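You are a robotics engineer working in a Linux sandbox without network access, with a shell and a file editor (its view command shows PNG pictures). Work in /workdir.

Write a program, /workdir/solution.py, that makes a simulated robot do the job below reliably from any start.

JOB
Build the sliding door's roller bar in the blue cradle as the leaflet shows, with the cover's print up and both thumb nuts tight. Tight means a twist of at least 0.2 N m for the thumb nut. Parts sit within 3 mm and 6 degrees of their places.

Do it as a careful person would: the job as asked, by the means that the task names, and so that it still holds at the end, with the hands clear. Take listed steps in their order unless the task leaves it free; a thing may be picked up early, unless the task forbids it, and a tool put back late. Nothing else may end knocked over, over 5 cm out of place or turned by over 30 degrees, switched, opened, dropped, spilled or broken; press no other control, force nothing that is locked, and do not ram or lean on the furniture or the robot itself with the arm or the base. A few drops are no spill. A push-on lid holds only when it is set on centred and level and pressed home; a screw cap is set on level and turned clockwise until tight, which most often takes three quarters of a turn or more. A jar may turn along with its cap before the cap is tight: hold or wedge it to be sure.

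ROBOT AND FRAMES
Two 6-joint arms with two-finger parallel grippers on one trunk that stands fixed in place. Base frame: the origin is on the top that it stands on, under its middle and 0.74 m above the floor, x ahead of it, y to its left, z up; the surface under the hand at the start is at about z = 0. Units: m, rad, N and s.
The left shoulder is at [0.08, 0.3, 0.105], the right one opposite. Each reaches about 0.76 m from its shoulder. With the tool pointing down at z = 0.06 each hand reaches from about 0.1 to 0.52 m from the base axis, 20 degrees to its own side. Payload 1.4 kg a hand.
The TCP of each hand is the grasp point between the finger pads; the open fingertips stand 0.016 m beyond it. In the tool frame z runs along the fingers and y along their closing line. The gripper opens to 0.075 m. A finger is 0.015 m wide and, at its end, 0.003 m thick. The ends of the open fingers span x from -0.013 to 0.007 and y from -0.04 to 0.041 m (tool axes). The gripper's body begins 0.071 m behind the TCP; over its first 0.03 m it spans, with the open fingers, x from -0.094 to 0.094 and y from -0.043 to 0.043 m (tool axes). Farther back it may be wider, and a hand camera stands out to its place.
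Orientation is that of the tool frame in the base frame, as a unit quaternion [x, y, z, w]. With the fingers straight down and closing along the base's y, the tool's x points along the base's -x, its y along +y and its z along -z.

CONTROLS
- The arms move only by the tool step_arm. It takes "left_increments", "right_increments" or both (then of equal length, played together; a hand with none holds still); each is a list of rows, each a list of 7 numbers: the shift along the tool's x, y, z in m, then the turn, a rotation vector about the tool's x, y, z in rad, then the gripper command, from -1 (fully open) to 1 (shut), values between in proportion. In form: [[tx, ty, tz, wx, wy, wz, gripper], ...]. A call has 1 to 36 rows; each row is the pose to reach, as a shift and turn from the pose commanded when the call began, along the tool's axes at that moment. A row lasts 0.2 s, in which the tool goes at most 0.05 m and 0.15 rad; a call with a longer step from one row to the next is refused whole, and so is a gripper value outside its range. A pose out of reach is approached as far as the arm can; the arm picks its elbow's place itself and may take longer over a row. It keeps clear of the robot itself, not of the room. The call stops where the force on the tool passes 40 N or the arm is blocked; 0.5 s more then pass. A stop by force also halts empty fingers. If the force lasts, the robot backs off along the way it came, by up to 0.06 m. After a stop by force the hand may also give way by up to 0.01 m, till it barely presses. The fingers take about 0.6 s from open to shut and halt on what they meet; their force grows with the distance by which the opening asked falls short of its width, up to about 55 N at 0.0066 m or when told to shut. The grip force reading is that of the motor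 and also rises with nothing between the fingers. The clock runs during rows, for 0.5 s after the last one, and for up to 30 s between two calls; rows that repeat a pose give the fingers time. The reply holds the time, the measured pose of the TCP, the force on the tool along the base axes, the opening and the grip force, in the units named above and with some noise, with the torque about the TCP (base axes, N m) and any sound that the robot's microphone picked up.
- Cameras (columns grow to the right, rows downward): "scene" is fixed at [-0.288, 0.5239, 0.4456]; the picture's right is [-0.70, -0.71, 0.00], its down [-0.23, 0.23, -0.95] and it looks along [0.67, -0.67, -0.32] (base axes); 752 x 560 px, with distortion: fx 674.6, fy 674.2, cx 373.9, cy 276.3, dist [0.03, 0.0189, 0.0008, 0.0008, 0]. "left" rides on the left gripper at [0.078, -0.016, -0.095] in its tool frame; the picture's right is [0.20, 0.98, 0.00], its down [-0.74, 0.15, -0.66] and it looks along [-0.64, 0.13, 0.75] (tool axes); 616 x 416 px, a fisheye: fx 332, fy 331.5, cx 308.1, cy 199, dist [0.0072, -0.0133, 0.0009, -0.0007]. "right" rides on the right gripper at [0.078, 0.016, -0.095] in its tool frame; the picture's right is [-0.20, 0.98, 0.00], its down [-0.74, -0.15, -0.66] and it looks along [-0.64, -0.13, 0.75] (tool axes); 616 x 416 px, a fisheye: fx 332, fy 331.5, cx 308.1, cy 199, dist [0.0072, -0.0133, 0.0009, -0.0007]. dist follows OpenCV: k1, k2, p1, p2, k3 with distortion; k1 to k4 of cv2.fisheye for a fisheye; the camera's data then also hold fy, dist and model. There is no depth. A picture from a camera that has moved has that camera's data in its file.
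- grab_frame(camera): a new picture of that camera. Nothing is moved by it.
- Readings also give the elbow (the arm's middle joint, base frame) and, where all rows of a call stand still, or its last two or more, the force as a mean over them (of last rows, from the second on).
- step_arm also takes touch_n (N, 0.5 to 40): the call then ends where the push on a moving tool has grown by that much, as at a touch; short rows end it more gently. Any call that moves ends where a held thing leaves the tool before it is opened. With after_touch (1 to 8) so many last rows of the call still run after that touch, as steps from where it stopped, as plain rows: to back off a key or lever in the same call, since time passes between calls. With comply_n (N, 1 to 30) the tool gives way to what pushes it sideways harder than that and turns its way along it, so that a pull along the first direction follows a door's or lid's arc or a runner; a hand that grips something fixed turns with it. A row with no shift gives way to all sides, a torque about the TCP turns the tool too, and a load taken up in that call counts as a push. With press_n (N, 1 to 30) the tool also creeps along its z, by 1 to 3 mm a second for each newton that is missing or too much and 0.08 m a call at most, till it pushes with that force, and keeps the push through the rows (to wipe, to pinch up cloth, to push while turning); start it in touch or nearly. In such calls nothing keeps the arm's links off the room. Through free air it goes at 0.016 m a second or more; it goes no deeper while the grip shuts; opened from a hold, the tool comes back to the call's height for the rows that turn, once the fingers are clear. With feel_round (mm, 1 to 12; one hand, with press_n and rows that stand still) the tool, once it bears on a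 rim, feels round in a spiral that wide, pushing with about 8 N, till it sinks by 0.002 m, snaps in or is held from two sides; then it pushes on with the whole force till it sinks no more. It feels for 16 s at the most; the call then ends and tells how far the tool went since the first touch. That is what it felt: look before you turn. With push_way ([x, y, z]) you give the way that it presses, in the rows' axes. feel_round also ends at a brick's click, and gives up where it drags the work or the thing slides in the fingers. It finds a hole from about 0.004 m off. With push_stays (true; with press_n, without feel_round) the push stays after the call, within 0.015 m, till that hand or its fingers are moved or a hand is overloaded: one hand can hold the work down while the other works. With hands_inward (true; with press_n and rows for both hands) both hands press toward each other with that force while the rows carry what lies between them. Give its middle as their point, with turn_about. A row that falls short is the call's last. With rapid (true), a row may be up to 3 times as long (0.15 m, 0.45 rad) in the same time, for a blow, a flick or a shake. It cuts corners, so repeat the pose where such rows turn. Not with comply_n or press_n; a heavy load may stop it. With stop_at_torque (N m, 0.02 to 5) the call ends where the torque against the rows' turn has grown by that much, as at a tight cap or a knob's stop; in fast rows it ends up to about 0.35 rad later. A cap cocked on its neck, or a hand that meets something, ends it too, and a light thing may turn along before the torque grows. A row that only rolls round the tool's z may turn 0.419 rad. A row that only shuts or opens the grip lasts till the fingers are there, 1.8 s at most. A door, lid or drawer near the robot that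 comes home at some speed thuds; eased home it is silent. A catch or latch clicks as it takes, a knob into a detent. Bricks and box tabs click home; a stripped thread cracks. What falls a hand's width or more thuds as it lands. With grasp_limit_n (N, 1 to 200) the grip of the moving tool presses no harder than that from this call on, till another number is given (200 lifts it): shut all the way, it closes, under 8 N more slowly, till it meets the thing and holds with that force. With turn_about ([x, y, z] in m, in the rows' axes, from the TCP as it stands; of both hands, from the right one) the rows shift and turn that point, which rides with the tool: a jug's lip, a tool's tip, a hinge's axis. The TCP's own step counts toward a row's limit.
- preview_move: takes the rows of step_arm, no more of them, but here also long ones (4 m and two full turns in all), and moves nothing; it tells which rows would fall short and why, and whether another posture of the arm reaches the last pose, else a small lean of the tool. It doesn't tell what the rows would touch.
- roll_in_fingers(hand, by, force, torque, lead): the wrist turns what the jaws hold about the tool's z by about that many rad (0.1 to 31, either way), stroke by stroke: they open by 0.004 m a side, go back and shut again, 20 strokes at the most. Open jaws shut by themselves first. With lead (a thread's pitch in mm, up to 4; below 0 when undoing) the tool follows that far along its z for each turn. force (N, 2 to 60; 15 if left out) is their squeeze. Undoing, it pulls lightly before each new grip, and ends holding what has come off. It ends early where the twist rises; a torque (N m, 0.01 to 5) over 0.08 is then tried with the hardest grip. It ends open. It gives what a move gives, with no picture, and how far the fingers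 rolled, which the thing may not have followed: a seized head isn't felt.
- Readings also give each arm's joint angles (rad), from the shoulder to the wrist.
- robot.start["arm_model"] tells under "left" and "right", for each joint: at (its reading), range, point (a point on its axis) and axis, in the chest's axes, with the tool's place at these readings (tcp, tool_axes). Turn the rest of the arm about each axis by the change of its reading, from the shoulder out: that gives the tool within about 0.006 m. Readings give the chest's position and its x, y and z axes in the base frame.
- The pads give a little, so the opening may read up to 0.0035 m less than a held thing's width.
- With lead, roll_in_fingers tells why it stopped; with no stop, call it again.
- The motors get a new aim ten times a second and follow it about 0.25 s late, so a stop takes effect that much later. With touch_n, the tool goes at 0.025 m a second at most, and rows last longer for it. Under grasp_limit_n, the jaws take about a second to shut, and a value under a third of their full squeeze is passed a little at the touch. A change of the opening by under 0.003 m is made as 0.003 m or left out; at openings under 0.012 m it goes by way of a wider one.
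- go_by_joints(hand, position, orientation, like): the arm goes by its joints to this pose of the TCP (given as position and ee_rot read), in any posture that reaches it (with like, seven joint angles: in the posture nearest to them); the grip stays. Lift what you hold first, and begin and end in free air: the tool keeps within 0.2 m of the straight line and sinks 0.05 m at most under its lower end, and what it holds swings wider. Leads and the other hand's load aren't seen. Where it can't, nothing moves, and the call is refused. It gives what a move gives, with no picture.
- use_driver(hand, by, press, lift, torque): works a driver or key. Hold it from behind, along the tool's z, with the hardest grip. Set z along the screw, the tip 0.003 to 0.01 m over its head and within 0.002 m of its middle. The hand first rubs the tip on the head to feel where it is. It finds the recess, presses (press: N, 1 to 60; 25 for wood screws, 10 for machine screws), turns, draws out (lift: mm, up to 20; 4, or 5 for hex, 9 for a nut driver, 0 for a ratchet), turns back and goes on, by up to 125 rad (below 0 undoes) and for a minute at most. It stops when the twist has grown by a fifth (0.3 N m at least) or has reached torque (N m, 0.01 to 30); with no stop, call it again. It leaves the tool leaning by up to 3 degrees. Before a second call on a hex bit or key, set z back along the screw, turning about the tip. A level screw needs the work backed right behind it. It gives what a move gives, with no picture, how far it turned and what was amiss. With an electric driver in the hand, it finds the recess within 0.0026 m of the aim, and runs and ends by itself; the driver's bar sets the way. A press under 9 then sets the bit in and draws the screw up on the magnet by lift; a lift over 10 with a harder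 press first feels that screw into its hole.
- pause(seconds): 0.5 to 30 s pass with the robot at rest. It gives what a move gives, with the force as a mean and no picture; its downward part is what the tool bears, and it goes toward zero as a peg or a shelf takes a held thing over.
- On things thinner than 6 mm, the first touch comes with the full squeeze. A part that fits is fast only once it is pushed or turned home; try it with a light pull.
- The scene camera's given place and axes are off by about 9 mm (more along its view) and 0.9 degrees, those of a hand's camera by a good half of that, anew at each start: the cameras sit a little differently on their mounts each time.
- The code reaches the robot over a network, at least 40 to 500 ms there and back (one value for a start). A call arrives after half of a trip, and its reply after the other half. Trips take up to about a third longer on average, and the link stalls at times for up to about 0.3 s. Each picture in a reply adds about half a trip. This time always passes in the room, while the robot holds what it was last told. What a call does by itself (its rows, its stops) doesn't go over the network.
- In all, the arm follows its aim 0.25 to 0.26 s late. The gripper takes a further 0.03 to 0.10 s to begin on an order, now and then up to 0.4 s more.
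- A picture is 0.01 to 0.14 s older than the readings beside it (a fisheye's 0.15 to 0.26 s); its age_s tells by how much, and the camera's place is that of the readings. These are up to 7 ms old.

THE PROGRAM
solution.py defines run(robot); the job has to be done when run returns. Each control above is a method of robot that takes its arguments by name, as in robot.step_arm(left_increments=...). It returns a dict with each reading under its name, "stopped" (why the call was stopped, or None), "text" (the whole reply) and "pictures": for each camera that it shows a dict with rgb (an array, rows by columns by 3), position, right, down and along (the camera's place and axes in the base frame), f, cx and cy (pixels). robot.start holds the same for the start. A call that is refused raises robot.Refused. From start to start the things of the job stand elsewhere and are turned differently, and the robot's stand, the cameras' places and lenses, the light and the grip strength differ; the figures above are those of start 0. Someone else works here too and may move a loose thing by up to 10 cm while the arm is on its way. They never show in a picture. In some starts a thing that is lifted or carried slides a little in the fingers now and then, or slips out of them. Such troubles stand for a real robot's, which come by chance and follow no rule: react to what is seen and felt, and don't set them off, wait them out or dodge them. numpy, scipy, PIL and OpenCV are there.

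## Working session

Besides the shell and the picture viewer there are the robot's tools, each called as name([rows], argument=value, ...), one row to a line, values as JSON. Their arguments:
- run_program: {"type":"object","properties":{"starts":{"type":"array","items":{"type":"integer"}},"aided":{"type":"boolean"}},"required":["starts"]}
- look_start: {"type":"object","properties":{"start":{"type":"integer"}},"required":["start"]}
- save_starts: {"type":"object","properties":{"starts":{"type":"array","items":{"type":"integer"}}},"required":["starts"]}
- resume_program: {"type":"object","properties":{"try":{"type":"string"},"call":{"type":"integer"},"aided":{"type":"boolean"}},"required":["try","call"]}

Start 0 reads:
time: 0.0
left_position: [0.3972, 0.2937, 0.1072]
left_ee_rot: [0.0, 1.0, -0.005, -0.003]
left_wrist_force: [0.0, 0.2, -0.5]
left_ft_torque: [0.0, -0.02, 0.02]
left_grip_width: 0.075
left_gripper_force: 0.1
left_joint angles: [0.012, 0.431, 0.0, 1.37, 1.344, 1.56, 0.012]
left_elbow: [0.1899, 0.2981, 0.3451]
right_position: [0.3978, -0.2947, 0.1243]
right_ee_rot: [0.003, 1.0, 0.005, -0.005]
right_wrist_force: [-0.2, 0.4, 0.2]
right_ft_torque: [0.0, -0.01, 0.0]
right_grip_width: 0.075
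right_gripper_force: 0.1
right_joint angles: [0.009, 0.443, 0.0, 1.286, 1.422, 1.56, 0.014]
right_elbow: [0.1929, -0.2993, 0.344]
chest position: [-0.0001, -0.0001, 0.1049]
chest axes: [[1.0, 0.0, 0.0], [0.0, 1.0, 0.0], [0.0, 0.0, 1.0]]
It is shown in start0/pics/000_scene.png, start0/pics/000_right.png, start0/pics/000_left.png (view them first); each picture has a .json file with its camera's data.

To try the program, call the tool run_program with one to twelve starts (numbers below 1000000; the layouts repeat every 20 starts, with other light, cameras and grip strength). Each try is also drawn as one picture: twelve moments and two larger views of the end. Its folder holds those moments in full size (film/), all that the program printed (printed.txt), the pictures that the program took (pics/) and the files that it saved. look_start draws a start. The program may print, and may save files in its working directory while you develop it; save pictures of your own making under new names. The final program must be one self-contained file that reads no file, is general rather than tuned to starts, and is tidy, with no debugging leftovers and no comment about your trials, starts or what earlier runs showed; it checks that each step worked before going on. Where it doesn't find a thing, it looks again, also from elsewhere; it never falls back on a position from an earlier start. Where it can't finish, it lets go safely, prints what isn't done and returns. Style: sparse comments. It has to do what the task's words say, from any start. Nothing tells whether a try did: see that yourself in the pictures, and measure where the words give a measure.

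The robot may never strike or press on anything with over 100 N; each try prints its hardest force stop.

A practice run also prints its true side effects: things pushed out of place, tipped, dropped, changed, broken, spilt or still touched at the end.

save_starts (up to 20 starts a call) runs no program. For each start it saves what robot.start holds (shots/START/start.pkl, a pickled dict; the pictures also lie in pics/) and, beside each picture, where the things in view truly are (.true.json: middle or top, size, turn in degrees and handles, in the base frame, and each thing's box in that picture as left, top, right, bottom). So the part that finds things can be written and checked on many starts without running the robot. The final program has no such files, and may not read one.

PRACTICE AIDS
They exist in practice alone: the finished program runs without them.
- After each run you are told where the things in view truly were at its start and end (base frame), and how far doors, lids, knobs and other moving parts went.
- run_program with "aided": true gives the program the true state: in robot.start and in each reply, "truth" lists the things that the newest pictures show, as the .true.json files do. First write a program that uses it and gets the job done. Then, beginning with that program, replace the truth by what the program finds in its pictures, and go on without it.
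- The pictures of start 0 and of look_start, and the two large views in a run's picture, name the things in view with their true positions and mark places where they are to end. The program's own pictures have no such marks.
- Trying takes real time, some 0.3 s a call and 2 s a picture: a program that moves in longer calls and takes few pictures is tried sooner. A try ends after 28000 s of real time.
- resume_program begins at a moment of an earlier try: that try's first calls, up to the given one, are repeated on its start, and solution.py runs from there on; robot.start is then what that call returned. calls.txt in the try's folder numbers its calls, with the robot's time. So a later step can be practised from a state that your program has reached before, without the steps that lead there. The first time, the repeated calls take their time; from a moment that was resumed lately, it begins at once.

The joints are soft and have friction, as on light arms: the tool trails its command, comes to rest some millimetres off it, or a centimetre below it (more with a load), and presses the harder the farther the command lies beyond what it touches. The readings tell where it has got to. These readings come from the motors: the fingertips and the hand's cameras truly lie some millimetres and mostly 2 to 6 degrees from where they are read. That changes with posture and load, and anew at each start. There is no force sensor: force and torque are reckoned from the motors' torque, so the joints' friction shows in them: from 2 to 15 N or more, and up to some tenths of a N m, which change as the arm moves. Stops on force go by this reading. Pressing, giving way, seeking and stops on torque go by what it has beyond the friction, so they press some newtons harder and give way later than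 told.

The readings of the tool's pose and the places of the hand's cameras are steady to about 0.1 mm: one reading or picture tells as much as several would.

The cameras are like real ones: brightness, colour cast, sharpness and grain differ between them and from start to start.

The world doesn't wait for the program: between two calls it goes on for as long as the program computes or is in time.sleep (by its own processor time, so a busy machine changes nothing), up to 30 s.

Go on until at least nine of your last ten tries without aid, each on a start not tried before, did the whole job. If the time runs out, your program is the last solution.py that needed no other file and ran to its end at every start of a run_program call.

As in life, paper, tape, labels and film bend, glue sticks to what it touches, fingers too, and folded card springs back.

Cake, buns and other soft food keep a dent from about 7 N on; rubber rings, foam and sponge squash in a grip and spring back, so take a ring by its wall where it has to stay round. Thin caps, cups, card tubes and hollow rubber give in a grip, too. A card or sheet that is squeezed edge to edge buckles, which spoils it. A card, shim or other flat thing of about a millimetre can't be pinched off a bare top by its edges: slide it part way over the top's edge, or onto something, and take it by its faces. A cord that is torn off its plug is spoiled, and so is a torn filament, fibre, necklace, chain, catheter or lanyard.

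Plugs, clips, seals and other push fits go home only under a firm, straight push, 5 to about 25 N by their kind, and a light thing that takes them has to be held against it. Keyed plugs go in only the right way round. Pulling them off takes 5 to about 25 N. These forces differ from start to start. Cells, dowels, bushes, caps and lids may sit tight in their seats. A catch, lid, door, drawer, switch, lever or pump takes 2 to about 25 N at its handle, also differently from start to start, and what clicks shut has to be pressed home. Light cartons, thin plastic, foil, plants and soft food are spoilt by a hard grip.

```bash
cd /workdir; ls -laR . | head -50; cat start0/pics/*.json; nproc; free -g; python3 -c "import cv2, scipy, numpy; print(cv2.__version__, scipy.__version__, numpy.__version__)"; pip list 2>/dev/null | head -80
```

```text
.:
total 16
drwxr-xr-x  4 agent agent 4096 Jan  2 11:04 .
drwxr-xr-x 22 root  root  4096 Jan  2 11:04 ..
drwxr-xr-x  2 agent agent 4096 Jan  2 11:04 pics
drwxr-xr-x  3 agent agent 4096 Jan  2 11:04 start0

./pics:
total 8
drwxr-xr-x 2 agent agent 4096 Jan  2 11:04 .
drwxr-xr-x 4 agent agent 4096 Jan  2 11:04 ..

./start0:
total 12
drwxr-xr-x 3 agent agent 4096 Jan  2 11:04 .
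drwxr-xr-x 4 agent agent 4096 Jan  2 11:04 ..
drwxr-xr-x 2 agent agent 4096 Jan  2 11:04 pics

./start0/pics:
total 1160
drwxr-xr-x 2 agent agent   4096 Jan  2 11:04 .
drwxr-xr-x 3 agent agent   4096 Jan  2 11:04 ..
-rw-r--r-- 1 agent agent    276 Jan  1  1970 000_left.json
-rw-r--r-- 1 agent agent 289566 Jan  1  1970 000_left.png
-rw-r--r-- 1 agent agent    277 Jan  1  1970 000_right.json
-rw-r--r-- 1 agent agent 362025 Jan  1  1970 000_right.png
-rw-r--r-- 1 agent agent    272 Jan  1  1970 000_scene.json
-rw-r--r-- 1 agent agent 509537 Jan  1  1970 000_scene.png
{"position": [0.3211, 0.2784, 0.2029], "right": [-0.2028, 0.9792, -0.0106], "down": [0.7412, 0.1605, 0.6518], "along": [0.6399, 0.1243, -0.7583], "f": 332.0, "cx": 308.1, "cy": 199.0, "fy": 331.5, "dist": [0.0072, -0.0133, 0.0009, -0.0007], "model": "fisheye", "age_s": 0.176}{"position": [0.3214, -0.2793, 0.2201], "right": [0.2086, 0.9779, 0.0069], "down": [0.7445, -0.1634, 0.6473], "along": [0.6342, -0.1299, -0.7622], "f": 332.0, "cx": 308.1, "cy": 199.0, "fy": 331.5, "dist": [0.0072, -0.0133, 0.0009, -0.0007], "model": "fisheye", "age_s": 0.159}{"position": [-0.288, 0.5239, 0.4456], "right": [-0.703, -0.7112, 0.0], "down": [-0.2286, 0.226, -0.9469], "along": [0.6734, -0.6657, -0.3215], "f": 674.6, "cx": 373.9, "cy": 276.3, "fy": 674.2, "dist": [0.03, 0.0189, 0.0008, 0.0008, 0], "model": "radial", "age_s": 0.118}2
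               total        used        free      shared  buff/cache   available
Mem:               3           0           3           0           0           3
Swap:              0           0           0
4.12.0 1.16.1 2.3.5
```

View /workdir/start0/pics/000_scene.png

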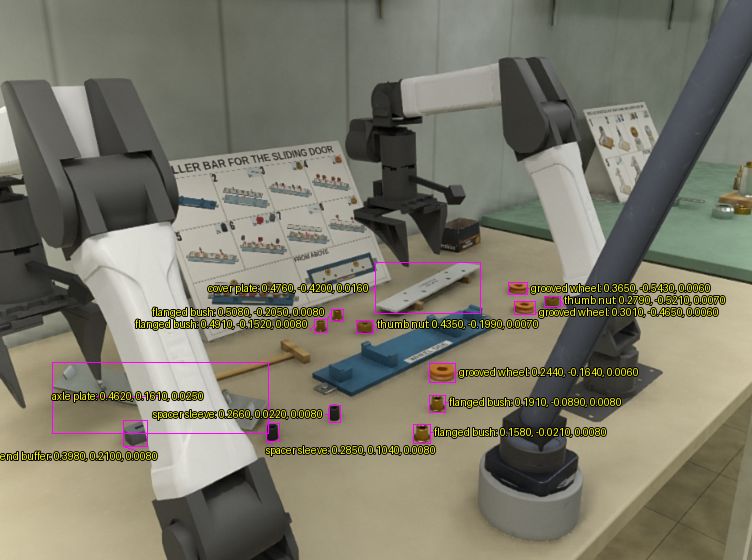

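View /workdir/start0/pics/000_right.png

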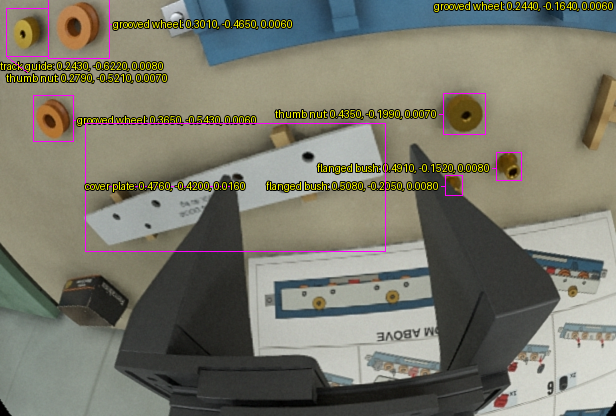

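View /workdir/start0/pics/000_left.png

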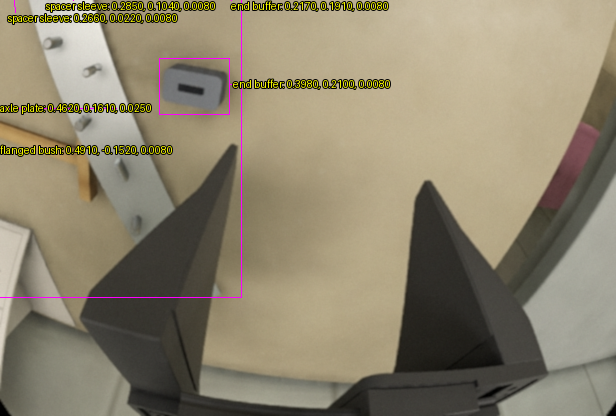

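save_starts(starts=[0,1,2,3,4,5,6,7,8,9,10,11,12,13,14,15,16,17,18,19])

```text
shots/0: start.pkl, pics/000_scene.true.json, pics/000_right.true.json, pics/000_left.true.json
shots/1: start.pkl, pics/000_scene.true.json, pics/000_right.true.json, pics/000_left.true.json
shots/2: start.pkl, pics/000_scene.true.json, pics/000_right.true.json, pics/000_left.true.json
shots/3: start.pkl, pics/000_scene.true.json, pics/000_right.true.json, pics/000_left.true.json
shots/4: start.pkl, pics/000_scene.true.json, pics/000_right.true.json, pics/000_left.true.json
shots/5: start.pkl, pics/000_scene.true.json, pics/000_right.true.json, pics/000_left.true.json
shots/6: start.pkl, pics/000_scene.true.json, pics/000_right.true.json, pics/000_left.true.json
shots/7: start.pkl, pics/000_scene.true.json, pics/000_right.true.json, pics/000_left.true.json
shots/8: start.pkl, pics/000_scene.true.json, pics/000_right.true.json, pics/000_left.true.json
shots/9: start.pkl, pics/000_scene.true.json, pics/000_right.true.json, pics/000_left.true.json
shots/10: start.pkl, pics/000_scene.true.json, pics/000_right.true.json, pics/000_left.true.json
shots/11: start.pkl, pics/000_scene.true.json, pics/000_right.true.json, pics/000_left.true.json
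shots/12: start.pkl, pics/000_scene.true.json, pics/000_right.true.json, pics/000_left.true.json
shots/13: start.pkl, pics/000_scene.true.json, pics/000_right.true.json, pics/000_left.true.json
shots/14: start.pkl, pics/000_scene.true.json, pics/000_right.true.json, pics/000_left.true.json
shots/15: start.pkl, pics/000_scene.true.json, pics/000_right.true.json, pics/000_left.true.json
shots/16: start.pkl, pics/000_scene.true.json, pics/000_right.true.json, pics/000_left.true.json
shots/17: start.pkl, pics/000_scene.true.json, pics/000_right.true.json, pics/000_left.true.json
shots/18: start.pkl, pics/000_scene.true.json, pics/000_right.true.json, pics/000_left.true.json
shots/19: start.pkl, pics/000_scene.true.json, pics/000_right.true.json, pics/000_left.true.json
```

```bash
cd /workdir; ls -la shots/0 shots/0/pics; cat shots/0/pics/000_scene.true.json; echo; cat shots/0/pics/000_right.true.json; python3 -c "
import pickle
d=pickle.load(open('shots/0/start.pkl','rb'))
for k,v in d.items():
    if k=='pictures':
        for c,p in v.items():
            print(c,{a:(b if a!='rgb' else b.shape) for a,b in p.items()})
    else: print(k,':',v)
"
```

```text
shots/0:
total 2756
drwxr-xr-x  3 agent agent    4096 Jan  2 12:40 .
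drwxr-xr-x 22 agent agent    4096 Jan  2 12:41 ..
drwxr-xr-x  2 agent agent    4096 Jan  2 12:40 pics
-rw-r--r--  1 agent agent 2805901 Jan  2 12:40 start.pkl

shots/0/pics:
total 1164
drwxr-xr-x 2 agent agent   4096 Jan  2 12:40 .
drwxr-xr-x 3 agent agent   4096 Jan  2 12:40 ..
-rw-r--r-- 1 agent agent    276 Jan  1  1970 000_left.json
-rw-r--r-- 1 agent agent 290018 Jan  1  1970 000_left.png
-rw-r--r-- 1 agent agent   2483 Jan  1  1970 000_left.true.json
-rw-r--r-- 1 agent agent    277 Jan  1  1970 000_right.json
-rw-r--r-- 1 agent agent 360640 Jan  1  1970 000_right.png
-rw-r--r-- 1 agent agent   2557 Jan  1  1970 000_right.true.json
-rw-r--r-- 1 agent agent    272 Jan  1  1970 000_scene.json
-rw-r--r-- 1 agent agent 501194 Jan  1  1970 000_scene.png
-rw-r--r-- 1 agent agent   2717 Jan  1  1970 000_scene.true.json
{"time_s": 0.0, "things": [{"name": "axle plate", "centre": [0.462, 0.161, 0.025], "size": [0.31, 0.046, 0.036], "yaw": 23.0, "tilt": 22, "foot_top_z": [0.0, 0.051], "box": [52, 362, 268, 433]}, {"name": "flanged bush", "centre": [0.508, -0.205, 0.008], "size": [0.019, 0.019, 0.015], "yaw": 106.0, "tilt": 0, "foot_top_z": [0.0, 0.015], "box": [331, 309, 343, 321]}, {"name": "grooved wheel", "centre": [0.365, -0.543, 0.006], "size": [0.035, 0.035, 0.012], "yaw": -167.0, "tilt": 0, "foot_top_z": [0.0, 0.012], "box": [508, 282, 527, 294]}, {"name": "flanged bush", "centre": [0.191, -0.089, 0.008], "size": [0.019, 0.019, 0.015], "yaw": -120.0, "tilt": 0, "foot_top_z": [0.0, 0.015], "box": [429, 395, 445, 412]}, {"name": "grooved wheel", "centre": [0.301, -0.465, 0.006], "size": [0.035, 0.035, 0.012], "yaw": 160.0, "tilt": 0, "foot_top_z": [0.0, 0.012], "box": [514, 301, 535, 314]}, {"name": "flanged bush", "centre": [0.491, -0.152, 0.008], "size": [0.019, 0.019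, 0.015], "yaw": -21.0, "tilt": 0, "foot_top_z": [0.0, 0.015], "box": [314, 319, 327, 332]}, {"name": "grooved wheel", "centre": [0.244, -0.164, 0.006], "size": [0.035, 0.035, 0.012], "yaw": -9.0, "tilt": 0, "foot_top_z": [0.0, 0.012], "box": [429, 363, 455, 382]}, {"name": "flanged bush", "centre": [0.158, -0.021, 0.008], "size": [0.019, 0.019, 0.015], "yaw": -129.0, "tilt": 0, "foot_top_z": [0.0, 0.015], "box": [413, 424, 430, 443]}, {"name": "spacer sleeve", "centre": [0.285, 0.104, 0.008], "size": [0.013, 0.013, 0.016], "yaw": 63.0, "tilt": 0, "foot_top_z": [0.0, 0.016], "box": [266, 423, 279, 441]}, {"name": "end buffer", "centre": [0.217, 0.191, 0.008], "size": [0.022, 0.038, 0.015], "yaw": 30.0, "tilt": 0, "foot_top_z": [0.0, 0.015]}, {"name": "spacer sleeve", "centre": [0.266, 0.022, 0.008], "size": [0.013, 0.013, 0.016], "yaw": 147.0, "tilt": 0, "foot_top_z": [0.0, 0.016], "box": [329, 405, 340, 422]}, {"name": "end buffer", "centre": [0.398, 0.21, 0.008], "size": [0.022, 0.038, 0.015], "yaw": -3.0, "tilt": 0, "foot_top_z": [0.0, 0.015], "box": [123, 420, 147, 446]}, {"name": "track guide", "centre": [0.243, -0.622, 0.008], "size": [0.032, 0.044, 0.015], "yaw": 15.0, "tilt": 0, "foot_top_z": [0.0, 0.015]}, {"name": "cover plate", "centre": [0.476, -0.42, 0.016], "size": [0.31, 0.046, 0.004], "yaw": -81.0, "tilt": 0, "foot_top_z": [0.014, 0.018], "box": [375, 262, 480, 313]}, {"name": "thumb nut", "centre": [0.435, -0.199, 0.007], "size": [0.026, 0.026, 0.014], "yaw": 170.0, "tilt": 0, "foot_top_z": [0.0, 0.014], "box": [356, 320, 373, 333]}, {"name": "thumb nut", "centre": [0.279, -0.521, 0.007], "size": [0.026, 0.026, 0.014], "yaw": 91.0, "tilt": 0, "foot_top_z": [0.0, 0.014], "box": [544, 296, 560, 306]}]}
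{"time_s": 0.0, "things": [{"name": "axle plate", "centre": [0.462, 0.161, 0.025], "size": [0.31, 0.046, 0.036], "yaw": 23.0, "tilt": 22, "foot_top_z": [0.0, 0.051]}, {"name": "flanged bush", "centre": [0.508, -0.205, 0.008], "size": [0.019, 0.019, 0.015], "yaw": 106.0, "tilt": 0, "foot_top_z": [0.0, 0.015], "box": [445, 175, 462, 195]}, {"name": "grooved wheel", "centre": [0.365, -0.543, 0.006], "size": [0.035, 0.035, 0.012], "yaw": -167.0, "tilt": 0, "foot_top_z": [0.0, 0.012], "box": [33, 95, 73, 141]}, {"name": "flanged bush", "centre": [0.191, -0.089, 0.008], "size": [0.019, 0.019, 0.015], "yaw": -120.0, "tilt": 0, "foot_top_z": [0.0, 0.015]}, {"name": "grooved wheel", "centre": [0.301, -0.465, 0.006], "size": [0.035, 0.035, 0.012], "yaw": 160.0, "tilt": 0, "foot_top_z": [0.0, 0.012], "box": [48, -7, 109, 58]}, {"name": "flanged bush", "centre": [0.491, -0.152, 0.008], "size": [0.019, 0.019, 0.015], "yaw": -21.0, "tilt": 0, "foot_top_z": [0.0, 0.015], "box": [496, 152, 521, 180]}, {"name": "grooved wheel", "centre": [0.244, -0.164, 0.006], "size": [0.035, 0.035, 0.012], "yaw": -9.0, "tilt": 0, "foot_top_z": [0.0, 0.012], "box": [453, -152, 526, -110]}, {"name": "flanged bush", "centre": [0.158, -0.021, 0.008], "size": [0.019, 0.019, 0.015], "yaw": -129.0, "tilt": 0, "foot_top_z": [0.0, 0.015]}, {"name": "spacer sleeve", "centre": [0.285, 0.104, 0.008], "size": [0.013, 0.013, 0.016], "yaw": 63.0, "tilt": 0, "foot_top_z": [0.0, 0.016]}, {"name": "end buffer", "centre": [0.217, 0.191, 0.008], "size": [0.022, 0.038, 0.015], "yaw": 30.0, "tilt": 0, "foot_top_z": [0.0, 0.015]}, {"name": "spacer sleeve", "centre": [0.266, 0.022, 0.008], "size": [0.013, 0.013, 0.016], "yaw": 147.0, "tilt": 0, "foot_top_z": [0.0, 0.016]}, {"name": "end buffer", "centre": [0.398, 0.21, 0.008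], "size": [0.022, 0.038, 0.015], "yaw": -3.0, "tilt": 0, "foot_top_z": [0.0, 0.015]}, {"name": "track guide", "centre": [0.243, -0.622, 0.008], "size": [0.032, 0.044, 0.015], "yaw": 15.0, "tilt": 0, "foot_top_z": [0.0, 0.015], "box": [-49, 4, -1, 76]}, {"name": "cover plate", "centre": [0.476, -0.42, 0.016], "size": [0.31, 0.046, 0.004], "yaw": -81.0, "tilt": 0, "foot_top_z": [0.014, 0.018], "box": [85, 123, 385, 251]}, {"name": "thumb nut", "centre": [0.435, -0.199, 0.007], "size": [0.026, 0.026, 0.014], "yaw": 170.0, "tilt": 0, "foot_top_z": [0.0, 0.014], "box": [443, 93, 485, 134]}, {"name": "thumb nut", "centre": [0.279, -0.521, 0.007], "size": [0.026, 0.026, 0.014], "yaw": 91.0, "tilt": 0, "foot_top_z": [0.0, 0.014], "box": [6, 8, 48, 56]}]}stopped : None
text : time: 0.0
left_position: [0.3972, 0.2937, 0.1072]
left_ee_rot: [0.0, 1.0, -0.005, -0.003]
left_wrist_force: [0.0, 0.2, -0.5]
left_ft_torque: [0.0, -0.02, 0.02]
left_grip_width: 0.075
left_gripper_force: 0.1
left_joint angles: [0.012, 0.431, 0.0, 1.37, 1.344, 1.56, 0.012]
left_elbow: [0.1899, 0.2981, 0.3451]
right_position: [0.3978, -0.2947, 0.1243]
right_ee_rot: [0.003, 1.0, 0.005, -0.005]
right_wrist_force: [-0.2, 0.4, 0.2]
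right_ft_torque: [0.0, -0.01, 0.0]
right_grip_width: 0.075
right_gripper_force: 0.1
right_joint angles: [0.009, 0.443, 0.0, 1.286, 1.422, 1.56, 0.014]
right_elbow: [0.1929, -0.2993, 0.344]
chest position: [-0.0001, -0.0001, 0.1049]
chest axes: [[1.0, 0.0, 0.0], [0.0, 1.0, 0.0], [0.0, 0.0, 1.0]]
time : 0.0
left_position : [0.3972, 0.2937, 0.1072]
left_ee_rot : [0.0, 1.0, -0.005, -0.003]
left_wrist_force : [0.0, 0.2, -0.5]
left_ft_torque : [0.0, -0.02, 0.02]
left_grip_width : 0.075
left_gripper_force : 0.1
left_joint angles : [0.012, 0.431, 0.0, 1.37, 1.344, 1.56, 0.012]
left_elbow : [0.1899, 0.2981, 0.3451]
right_position : [0.3978, -0.2947, 0.1243]
right_ee_rot : [0.003, 1.0, 0.005, -0.005]
right_wrist_force : [-0.2, 0.4, 0.2]
right_ft_torque : [0.0, -0.01, 0.0]
right_grip_width : 0.075
right_gripper_force : 0.1
right_joint angles : [0.009, 0.443, 0.0, 1.286, 1.422, 1.56, 0.014]
right_elbow : [0.1929, -0.2993, 0.344]
chest position : [-0.0001, -0.0001, 0.1049]
chest axes : [[1.0, 0.0, 0.0], [0.0, 1.0, 0.0], [0.0, 0.0, 1.0]]
scene {'position': array([-0.288 ,  0.5239,  0.4456]), 'right': array([-0.703 , -0.7112,  0.    ]), 'down': array([-0.2286,  0.226 , -0.9469]), 'along': array([ 0.6734, -0.6657, -0.3215]), 'f': 674.6, 'cx': 373.9, 'cy': 276.3, 'fy': 674.2, 'dist': array([0.03  , 0.0189, 0.0008, 0.0008, 0.    ]), 'model': 'radial', 'age_s': 0.118, 'rgb': (560, 752, 3)}
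right {'position': array([ 0.3214, -0.2793,  0.2201]), 'right': array([0.2086, 0.9779, 0.0069]), 'down': array([ 0.7445, -0.1634,  0.6473]), 'along': array([ 0.6342, -0.1299, -0.7622]), 'f': 332.0, 'cx': 308.1, 'cy': 199.0, 'fy': 331.5, 'dist': array([ 0.0072, -0.0133,  0.0009, -0.0007]), 'model': 'fisheye', 'age_s': 0.159, 'rgb': (416, 616, 3)}
left {'position': array([0.3211, 0.2784, 0.2029]), 'right': array([-0.2028,  0.9792, -0.0106]), 'down': array([0.7412, 0.1605, 0.6518]), 'along': array([ 0.6399,  0.1243, -0.7583]), 'f': 332.0, 'cx': 308.1, 'cy': 199.0, 'fy': 331.5, 'dist': array([ 0.0072, -0.0133,  0.0009, -0.0007]), 'model': 'fisheye', 'age_s': 0.176, 'rgb': (416, 616, 3)}
arm_model : {'left': {'at': [0.01187, 0.43075, 0.0, 1.37078, 1.3446, 1.5598, 0.01222], 'range': [[-2.58309, 3.01942], [-1.53589, 2.05949], [0.0, 0.0], [0.03491, 3.05433], [-1.53589, 1.53589], [0.03491, 3.10669], [-2.05949, 2.05949]], 'point': [[0.06, 0.3, -0.0409], [0.08, 0.2997, 0.0], [0.08, 0.2997, 0.0], [0.1902, 0.2984, 0.2399], [0.4424, 0.2955, 0.2423], [0.4816, 0.295, 0.1681], [0.4419, 0.2951, 0.133]], 'axis': [[0.0, 0.0, -1.0], [0.0118, 0.9999, 0.0], [0.0, 0.0, 0.0], [0.0118, 0.9999, 0.0], [0.0118, 0.9999, 0.0], [0.9999, -0.0118, -0.0045], [0.0046, 0.0109, 0.9999]], 'slides': [False, False, False, False, False, False, False], 'tcp': [0.3973, 0.2937, 0.0022], 'tool_axes': [[-1.0, -0.0004, 0.0046], [-0.0005, 0.9999, -0.0109], [-0.0046, -0.0109, -0.9999]]}, 'right': {'at': [0.00873, 0.44279, 0.0, 1.28666, 1.42332, 1.5605, 0.01361], 'range': [[-2.58309, 3.01942], [-1.53589, 2.05949], [0.0, 0.0], [0.03491, 3.05433], [-1.53589, 1.53589], [0.03491, 3.10669], [-2.05949, 2.05949]], 'point': [[0.06, -0.3, -0.0409], [0.08, -0.2998, 0.0], [0.08, -0.2998, 0.0], [0.1931, -0.2988, 0.2386], [0.4445, -0.2966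, 0.2591], [0.4832, -0.2963, 0.1847], [0.4433, -0.2963, 0.1498]], 'axis': [[0.0, 0.0, 1.0], [-0.0087, 1.0, 0.0], [0.0, 0.0, 0.0], [-0.0087, 1.0, 0.0], [-0.0087, 1.0, 0.0], [-0.9999, -0.0087, 0.0112], [-0.0113, 0.0103, -0.9999]], 'slides': [False, False, False, False, False, False, False], 'tcp': [0.3978, -0.2948, 0.0193], 'tool_axes': [[-0.9999, 0.0049, 0.0113], [0.005, 0.9999, 0.0102], [-0.0113, 0.0103, -0.9999]]}}
```

```bash
cd /workdir; cat > /tmp/t.py <<'E'
import json,glob
for s in range(20):
    th={}
    for c in ['scene','left','right']:
        for t in json.load(open(f'shots/{s}/pics/000_{c}.true.json'))['things']:
            th[(t['name'],tuple(t['centre']))]=t
    print('---',s,len(th))
    for k in sorted(th):
        t=th[k]; print('  ',t['name'],t['centre'],t['size'],t['yaw'],t['tilt'],t['foot_top_z'], [x for x in t if x not in('name','centre','size','yaw','tilt','foot_top_z','box')])
E
python3 /tmp/t.py | head -120
python3 - <<'E'
from PIL import Image
for g in range(5):
    im=Image.new('RGB',(1504,1120))
    for i in range(4):
        im.paste(Image.open(f'/workdir/shots/{g*4+i}/pics/000_scene.png'),((i%2)*752,(i//2)*560))
    im.save(f'/tmp/sc{g}.png')
E
```

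```text
--- 0 16
   axle plate [0.462, 0.161, 0.025] [0.31, 0.046, 0.036] 23.0 22 [0.0, 0.051] []
   cover plate [0.476, -0.42, 0.016] [0.31, 0.046, 0.004] -81.0 0 [0.014, 0.018] []
   end buffer [0.217, 0.191, 0.008] [0.022, 0.038, 0.015] 30.0 0 [0.0, 0.015] []
   end buffer [0.398, 0.21, 0.008] [0.022, 0.038, 0.015] -3.0 0 [0.0, 0.015] []
   flanged bush [0.158, -0.021, 0.008] [0.019, 0.019, 0.015] -129.0 0 [0.0, 0.015] []
   flanged bush [0.191, -0.089, 0.008] [0.019, 0.019, 0.015] -120.0 0 [0.0, 0.015] []
   flanged bush [0.491, -0.152, 0.008] [0.019, 0.019, 0.015] -21.0 0 [0.0, 0.015] []
   flanged bush [0.508, -0.205, 0.008] [0.019, 0.019, 0.015] 106.0 0 [0.0, 0.015] []
   grooved wheel [0.244, -0.164, 0.006] [0.035, 0.035, 0.012] -9.0 0 [0.0, 0.012] []
   grooved wheel [0.301, -0.465, 0.006] [0.035, 0.035, 0.012] 160.0 0 [0.0, 0.012] []
   grooved wheel [0.365, -0.543, 0.006] [0.035, 0.035, 0.012] -167.0 0 [0.0, 0.012] []
   spacer sleeve [0.266, 0.022, 0.008] [0.013, 0.013, 0.016] 147.0 0 [0.0, 0.016] []
   spacer sleeve [0.285, 0.104, 0.008] [0.013, 0.013, 0.016] 63.0 0 [0.0, 0.016] []
   thumb nut [0.279, -0.521, 0.007] [0.026, 0.026, 0.014] 91.0 0 [0.0, 0.014] []
   thumb nut [0.435, -0.199, 0.007] [0.026, 0.026, 0.014] 170.0 0 [0.0, 0.014] []
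   track guide [0.243, -0.622, 0.008] [0.032, 0.044, 0.015] 15.0 0 [0.0, 0.015] []
--- 1 16
   axle plate [0.604, 0.542, 0.033] [0.31, 0.046, 0.036] -81.0 6 [0.0, 0.065] []
   cover plate [0.322, -0.104, 0.016] [0.31, 0.046, 0.004] -133.0 0 [0.014, 0.018] []
   end buffer [0.49, 0.103, 0.008] [0.022, 0.038, 0.015] -68.0 0 [0.0, 0.015] []
   end buffer [0.609, 0.529, 0.008] [0.022, 0.038, 0.015] -55.0 1 [0.0, 0.015] []
   flanged bush [0.257, 0.352, 0.008] [0.019, 0.019, 0.015] -125.0 0 [0.0, 0.015] []
   flanged bush [0.532, 0.39, 0.008] [0.019, 0.019, 0.015] -13.0 0 [0.0, 0.015] []
   flanged bush [0.566, 0.57, 0.008] [0.019, 0.019, 0.015] -99.0 0 [0.0, 0.015] []
   flanged bush [0.786, 0.188, 0.008] [0.019, 0.019, 0.015] 46.0 0 [0.0, 0.015] []
   grooved wheel [0.104, -0.08, 0.006] [0.035, 0.035, 0.012] 139.0 0 [0.0, 0.012] []
   grooved wheel [0.183, 0.288, 0.006] [0.035, 0.035, 0.012] 75.0 0 [0.0, 0.012] []
   grooved wheel [0.246, 0.113, 0.006] [0.035, 0.035, 0.012] -101.0 0 [0.0, 0.012] []
   grooved wheel [0.344, -0.188, 0.006] [0.035, 0.035, 0.012] -52.0 0 [0.0, 0.012] []
   spacer sleeve [0.459, 0.429, 0.008] [0.013, 0.013, 0.016] -153.0 0 [0.0, 0.016] []
   spacer sleeve [0.605, 0.342, 0.008] [0.013, 0.013, 0.016] -123.0 0 [0.0, 0.016] []
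   thumb nut [0.189, -0.058, 0.007] [0.026, 0.026, 0.014] 134.0 0 [0.0, 0.014] []
   track guide [0.424, 0.328, 0.008] [0.032, 0.044, 0.015] 50.0 0 [0.0, 0.015] []
--- 2 16
   axle plate [0.334, 0.41, 0.018] [0.31, 0.046, 0.036] 45.0 0 [0.0, 0.036] []
   cover plate [0.485, -0.15, 0.016] [0.31, 0.046, 0.004] -87.0 0 [0.014, 0.018] []
   end buffer [0.298, 0.442, 0.008] [0.022, 0.038, 0.015] -135.0 0 [0.0, 0.015] []
   flanged bush [0.073, 0.455, 0.008] [0.019, 0.019, 0.015] -72.0 0 [0.0, 0.015] []
   flanged bush [0.429, 0.08, 0.008] [0.019, 0.019, 0.015] 8.0 0 [0.0, 0.015] []
   flanged bush [0.486, 0.093, 0.008] [0.019, 0.019, 0.015] -50.0 0 [0.0, 0.015] []
   flanged bush [0.602, 0.297, 0.008] [0.019, 0.019, 0.015] 13.0 0 [0.0, 0.015] []
   grooved wheel [0.172, -0.326, 0.006] [0.035, 0.035, 0.012] 76.0 0 [0.0, 0.012] []
   grooved wheel [0.229, -0.049, 0.006] [0.035, 0.035, 0.012] -75.0 0 [0.0, 0.012] []
   grooved wheel [0.384, -0.418, 0.006] [0.035, 0.035, 0.012] -29.0 0 [0.0, 0.012] []
   grooved wheel [0.402, -0.253, 0.006] [0.035, 0.035, 0.012] -40.0 0 [0.0, 0.012] []
   plate rest [0.454, 0.242, 0.007] [0.192, 0.068, 0.014] -91.0 0 [0.0, 0.014] []
   spacer sleeve [0.19, 0.243, 0.008] [0.013, 0.013, 0.016] 95.0 0 [0.0, 0.016] []
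   thumb nut [0.212, 0.079, 0.007] [0.026, 0.026, 0.014] -22.0 0 [0.0, 0.014] []
   thumb nut [0.307, -0.291, 0.007] [0.026, 0.026, 0.014] 13.0 0 [0.0, 0.014] []
   track guide [0.379, -0.172, 0.008] [0.032, 0.044, 0.015] 13.0 0 [0.0, 0.015] []
--- 3 16
   axle plate [0.397, 0.214, 0.029] [0.31, 0.046, 0.036] 74.0 8 [0.0, 0.058] []
   cover plate [0.494, -0.38, 0.016] [0.31, 0.046, 0.004] -91.0 0 [0.014, 0.018] []
   end buffer [0.249, -0.183, 0.008] [0.022, 0.038, 0.015] -58.0 0 [0.0, 0.015] []
   end buffer [0.528, -0.139, 0.008] [0.022, 0.038, 0.015] -172.0 0 [0.0, 0.015] []
   flanged bush [0.245, 0.169, 0.008] [0.019, 0.019, 0.015] -80.0 0 [0.0, 0.015] []
   flanged bush [0.355, 0.093, 0.008] [0.019, 0.019, 0.015] -144.0 0 [0.0, 0.015] []
   flanged bush [0.394, -0.186, 0.008] [0.019, 0.019, 0.015] 110.0 0 [0.0, 0.015] []
   flanged bush [0.5, 0.144, 0.008] [0.019, 0.019, 0.015] -68.0 0 [0.0, 0.015] []
   grooved wheel [0.129, -0.439, 0.006] [0.035, 0.035, 0.012] -45.0 0 [0.0, 0.012] []
   grooved wheel [0.175, -0.145, 0.006] [0.035, 0.035, 0.012] -134.0 0 [0.0, 0.012] []
   grooved wheel [0.318, -0.53, 0.006] [0.035, 0.035, 0.012] -26.0 0 [0.0, 0.012] []
   grooved wheel [0.415, -0.556, 0.006] [0.035, 0.035, 0.012] -61.0 0 [0.0, 0.012] []
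   spacer sleeve [0.098, 0.169, 0.008] [0.013, 0.013, 0.016] -3.0 0 [0.0, 0.016] []
   spacer sleeve [0.178, 0.222, 0.008] [0.013, 0.013, 0.016] 156.0 0 [0.0, 0.016] []
   thumb nut [0.286, -0.436, 0.007] [0.026, 0.026, 0.014] 34.0 0 [0.0, 0.014] []
   thumb nut [0.436, -0.139, 0.007] [0.026, 0.026, 0.014] 41.0 0 [0.0, 0.014] []
--- 4 16
   axle plate [0.413, -0.131, 0.029] [0.31, 0.046, 0.036] 82.0 2 [0.005, 0.052] []
   cover plate [0.643, -0.205, 0.016] [0.31, 0.046, 0.004] -45.0 0 [0.014, 0.018] []
   end buffer [0.154, -0.127, 0.008] [0.022, 0.038, 0.015] -147.0 0 [0.0, 0.015] []
   end buffer [0.192, 0.043, 0.008] [0.022, 0.038, 0.015] 3.0 0 [0.0, 0.015] []
   flanged bush [0.07, -0.039, 0.008] [0.019, 0.019, 0.015] 16.0 0 [0.0, 0.015] []
   flanged bush [0.085, 0.15, 0.008] [0.019, 0.019, 0.015] -162.0 0 [0.0, 0.015] []
   flanged bush [0.141, -0.007, 0.008] [0.019, 0.019, 0.015] 20.0 0 [0.0, 0.015] []
   flanged bush [0.263, -0.221, 0.008] [0.019, 0.019, 0.015] 50.0 0 [0.0, 0.015] []
   grooved wheel [0.343, -0.25, 0.006] [0.035, 0.035, 0.012] 31.0 0 [0.0, 0.012] []
   grooved wheel [0.345, -0.357, 0.006] [0.035, 0.035, 0.012] -126.0 0 [0.0, 0.012] []
   grooved wheel [0.407, -0.482, 0.006] [0.035, 0.035, 0.012] -34.0 0 [0.0, 0.012] []
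   grooved wheel [0.594, -0.269, 0.006] [0.035, 0.035, 0.012] -7.0 0 [0.0, 0.012] []
   spacer sleeve [0.149, 0.17, 0.008] [0.013, 0.013, 0.016] 27.0 0 [0.0, 0.016] []
   spacer sleeve [0.404, 0.205, 0.008] [0.013, 0.013, 0.016] -50.0 0 [0.0, 0.016] []
   thumb nut [0.685, -0.152, 0.007] [0.026, 0.026, 0.014] -50.0 0 [0.0, 0.014] []
   track guide [0.684, -0.41, 0.008] [0.032, 0.044, 0.015] 73.0 0 [0.0, 0.015] []
--- 5 16
   axle plate [0.412, 0.184, 0.022] [0.31, 0.046, 0.036] 145.0 2 [0.0, 0.044] []
   cover plate [0.48, -0.232, 0.016] [0.31, 0.046, 0.004] -102.0 0 [0.014, 0.018] []
   end buffer [0.095, 0.134, 0.008] [0.022, 0.038, 0.015] -91.0 0 [0.0, 0.015] []
   end buffer [0.215, 0.151, 0.008] [0.022, 0.038, 0.015] 159.0 0 [0.0, 0.015] []
   flanged bush [0.142, 0.184, 0.008] [0.019, 0.019, 0.015] 122.0 0 [0.0, 0.015] []
   flanged bush [0.191, -0.03, 0.008] [0.019, 0.019, 0.015] 165.0 0 [0.0, 0.015] []
   flanged bush [0.392, 0.395, 0.008] [0.019, 0.019, 0.015] 166.0 0 [0.0, 0.015] []
   flanged bush [0.451, -0.049, 0.008] [0.019, 0.019, 0.015] 9.0 0 [0.0, 0.015] []
   grooved wheel [0.15, -0.107, 0.006] [0.035, 0.035, 0.012] 79.0 0 [0.0, 0.012] []
   grooved wheel [0.241, -0.206, 0.006] [0.035, 0.035, 0.012] -94.0 0 [0.0, 0.012] []
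   grooved wheel [0.265, -0.434, 0.006] [0.035, 0.035, 0.012] -158.0 0 [0.0, 0.012] []
   grooved wheel [0.3, -0.354, 0.006] [0.035, 0.035, 0.012] -118.0 0 [0.0, 0.012] []
   spacer sleeve [0.166, 0.34, 0.008] [0.013, 0.013, 0.016] -40.0 0 [0.0, 0.016] []
   spacer sleeve [0.204, 0.058, 0.008] [0.013, 0.013, 0.016] 120.0 0 [0.0, 0.016] []
   thumb nut [0.392, -0.256, 0.007] [0.026, 0.026, 0.014] 34.0 0 [0.0, 0.014] []
   track guide [0.251, -0.092, 0.008] [0.032, 0.044, 0.015] 149.0 0 [0.0, 0.015] []
--- 6 16
   axle plate [0.212, 0.131, 0.031] [0.31, 0.046, 0.036] 178.0 5 [0.0, 0.062] []
   cover plate [0.48, -0.42, 0.016] [0.31, 0.046, 0.004] -98.0 0 [0.014, 0.018] []
   end buffer [0.17, 0.123, 0.008] [0.022, 0.038, 0.015] -44.0 1 [0.0, 0.015] []
   end buffer [0.446, -0.229, 0.008] [0.022, 0.038, 0.015] -104.0 0 [0.0, 0.015] []
   flanged bush [0.249, -0.022, 0.008] [0.019, 0.019, 0.015] 75.0 0 [0.0, 0.015] []
   flanged bush [0.506, 0.147, 0.008] [0.019, 0.019, 0.015] 31.0 0 [0.0, 0.015] []
   flanged bush [0.523, -0.148, 0.008] [0.019, 0.019, 0.015] 28.0 0 [0.0, 0.015] []
   flanged bush [0.613, 0.004, 0.008] [0.019, 0.019, 0.015] -64.0 0 [0.0, 0.015] []
   grooved wheel [0.139, -0.401, 0.006] [0.035, 0.035, 0.012] 80.0 0 [0.0, 0.012] []
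   grooved wheel [0.18, -0.331, 0.006] [0.035, 0.035, 0.012] -157.0 0 [0.0, 0.012] []
   grooved wheel [0.202, -0.541, 0.006] [0.035, 0.035, 0.012] 135.0 0 [0.0, 0.012] []
   grooved wheel [0.352, -0.523, 0.006] [0.035, 0.035, 0.012] 6.0 0 [0.0, 0.012] []
   spacer sleeve [0.254, -0.116, 0.008] [0.013, 0.013, 0.016] -38.0 0 [0.0, 0.016] []
   spacer sleeve [0.483, 0.095, 0.008] [0.013, 0.013, 0.016] -100.0 0 [0.0, 0.016] []
   thumb nut [0.393, -0.367, 0.007] [0.026, 0.026, 0.014] -149.0 0 [0.0, 0.014] []
   track guide [0.236, -0.167, 0.008] [0.032, 0.044, 0.015] 172.0 0 [0.0, 0.015] []
--- 7 16Traceback (most recent call last):
  File "/tmp/t.py", line 9, in <module>
    t=th[k]; print('  ',t['name'],t['centre'],t['size'],t['yaw'],t['tilt'],t['foot_top_z'], [x for x in t if x not in('name','centre','size','yaw','tilt','foot_top_z','box')])
             ~~~~~^^^^^^^^^^^^^^^^^^^^^^^^^^^^^^^^^^^^^^^^^^^^^^^^^^^^^^^^^^^^^^^^^^^^^^^^^^^^^^^^^^^^^^^^^^^^^^^^^^^^^^^^^^^^^^^^^^^^^^^^^^^^^^^^^^^^^^^^^^^^^^^^^^^^^^^^^^^^^
BrokenPipeError: [Errno 32] Broken pipe
```

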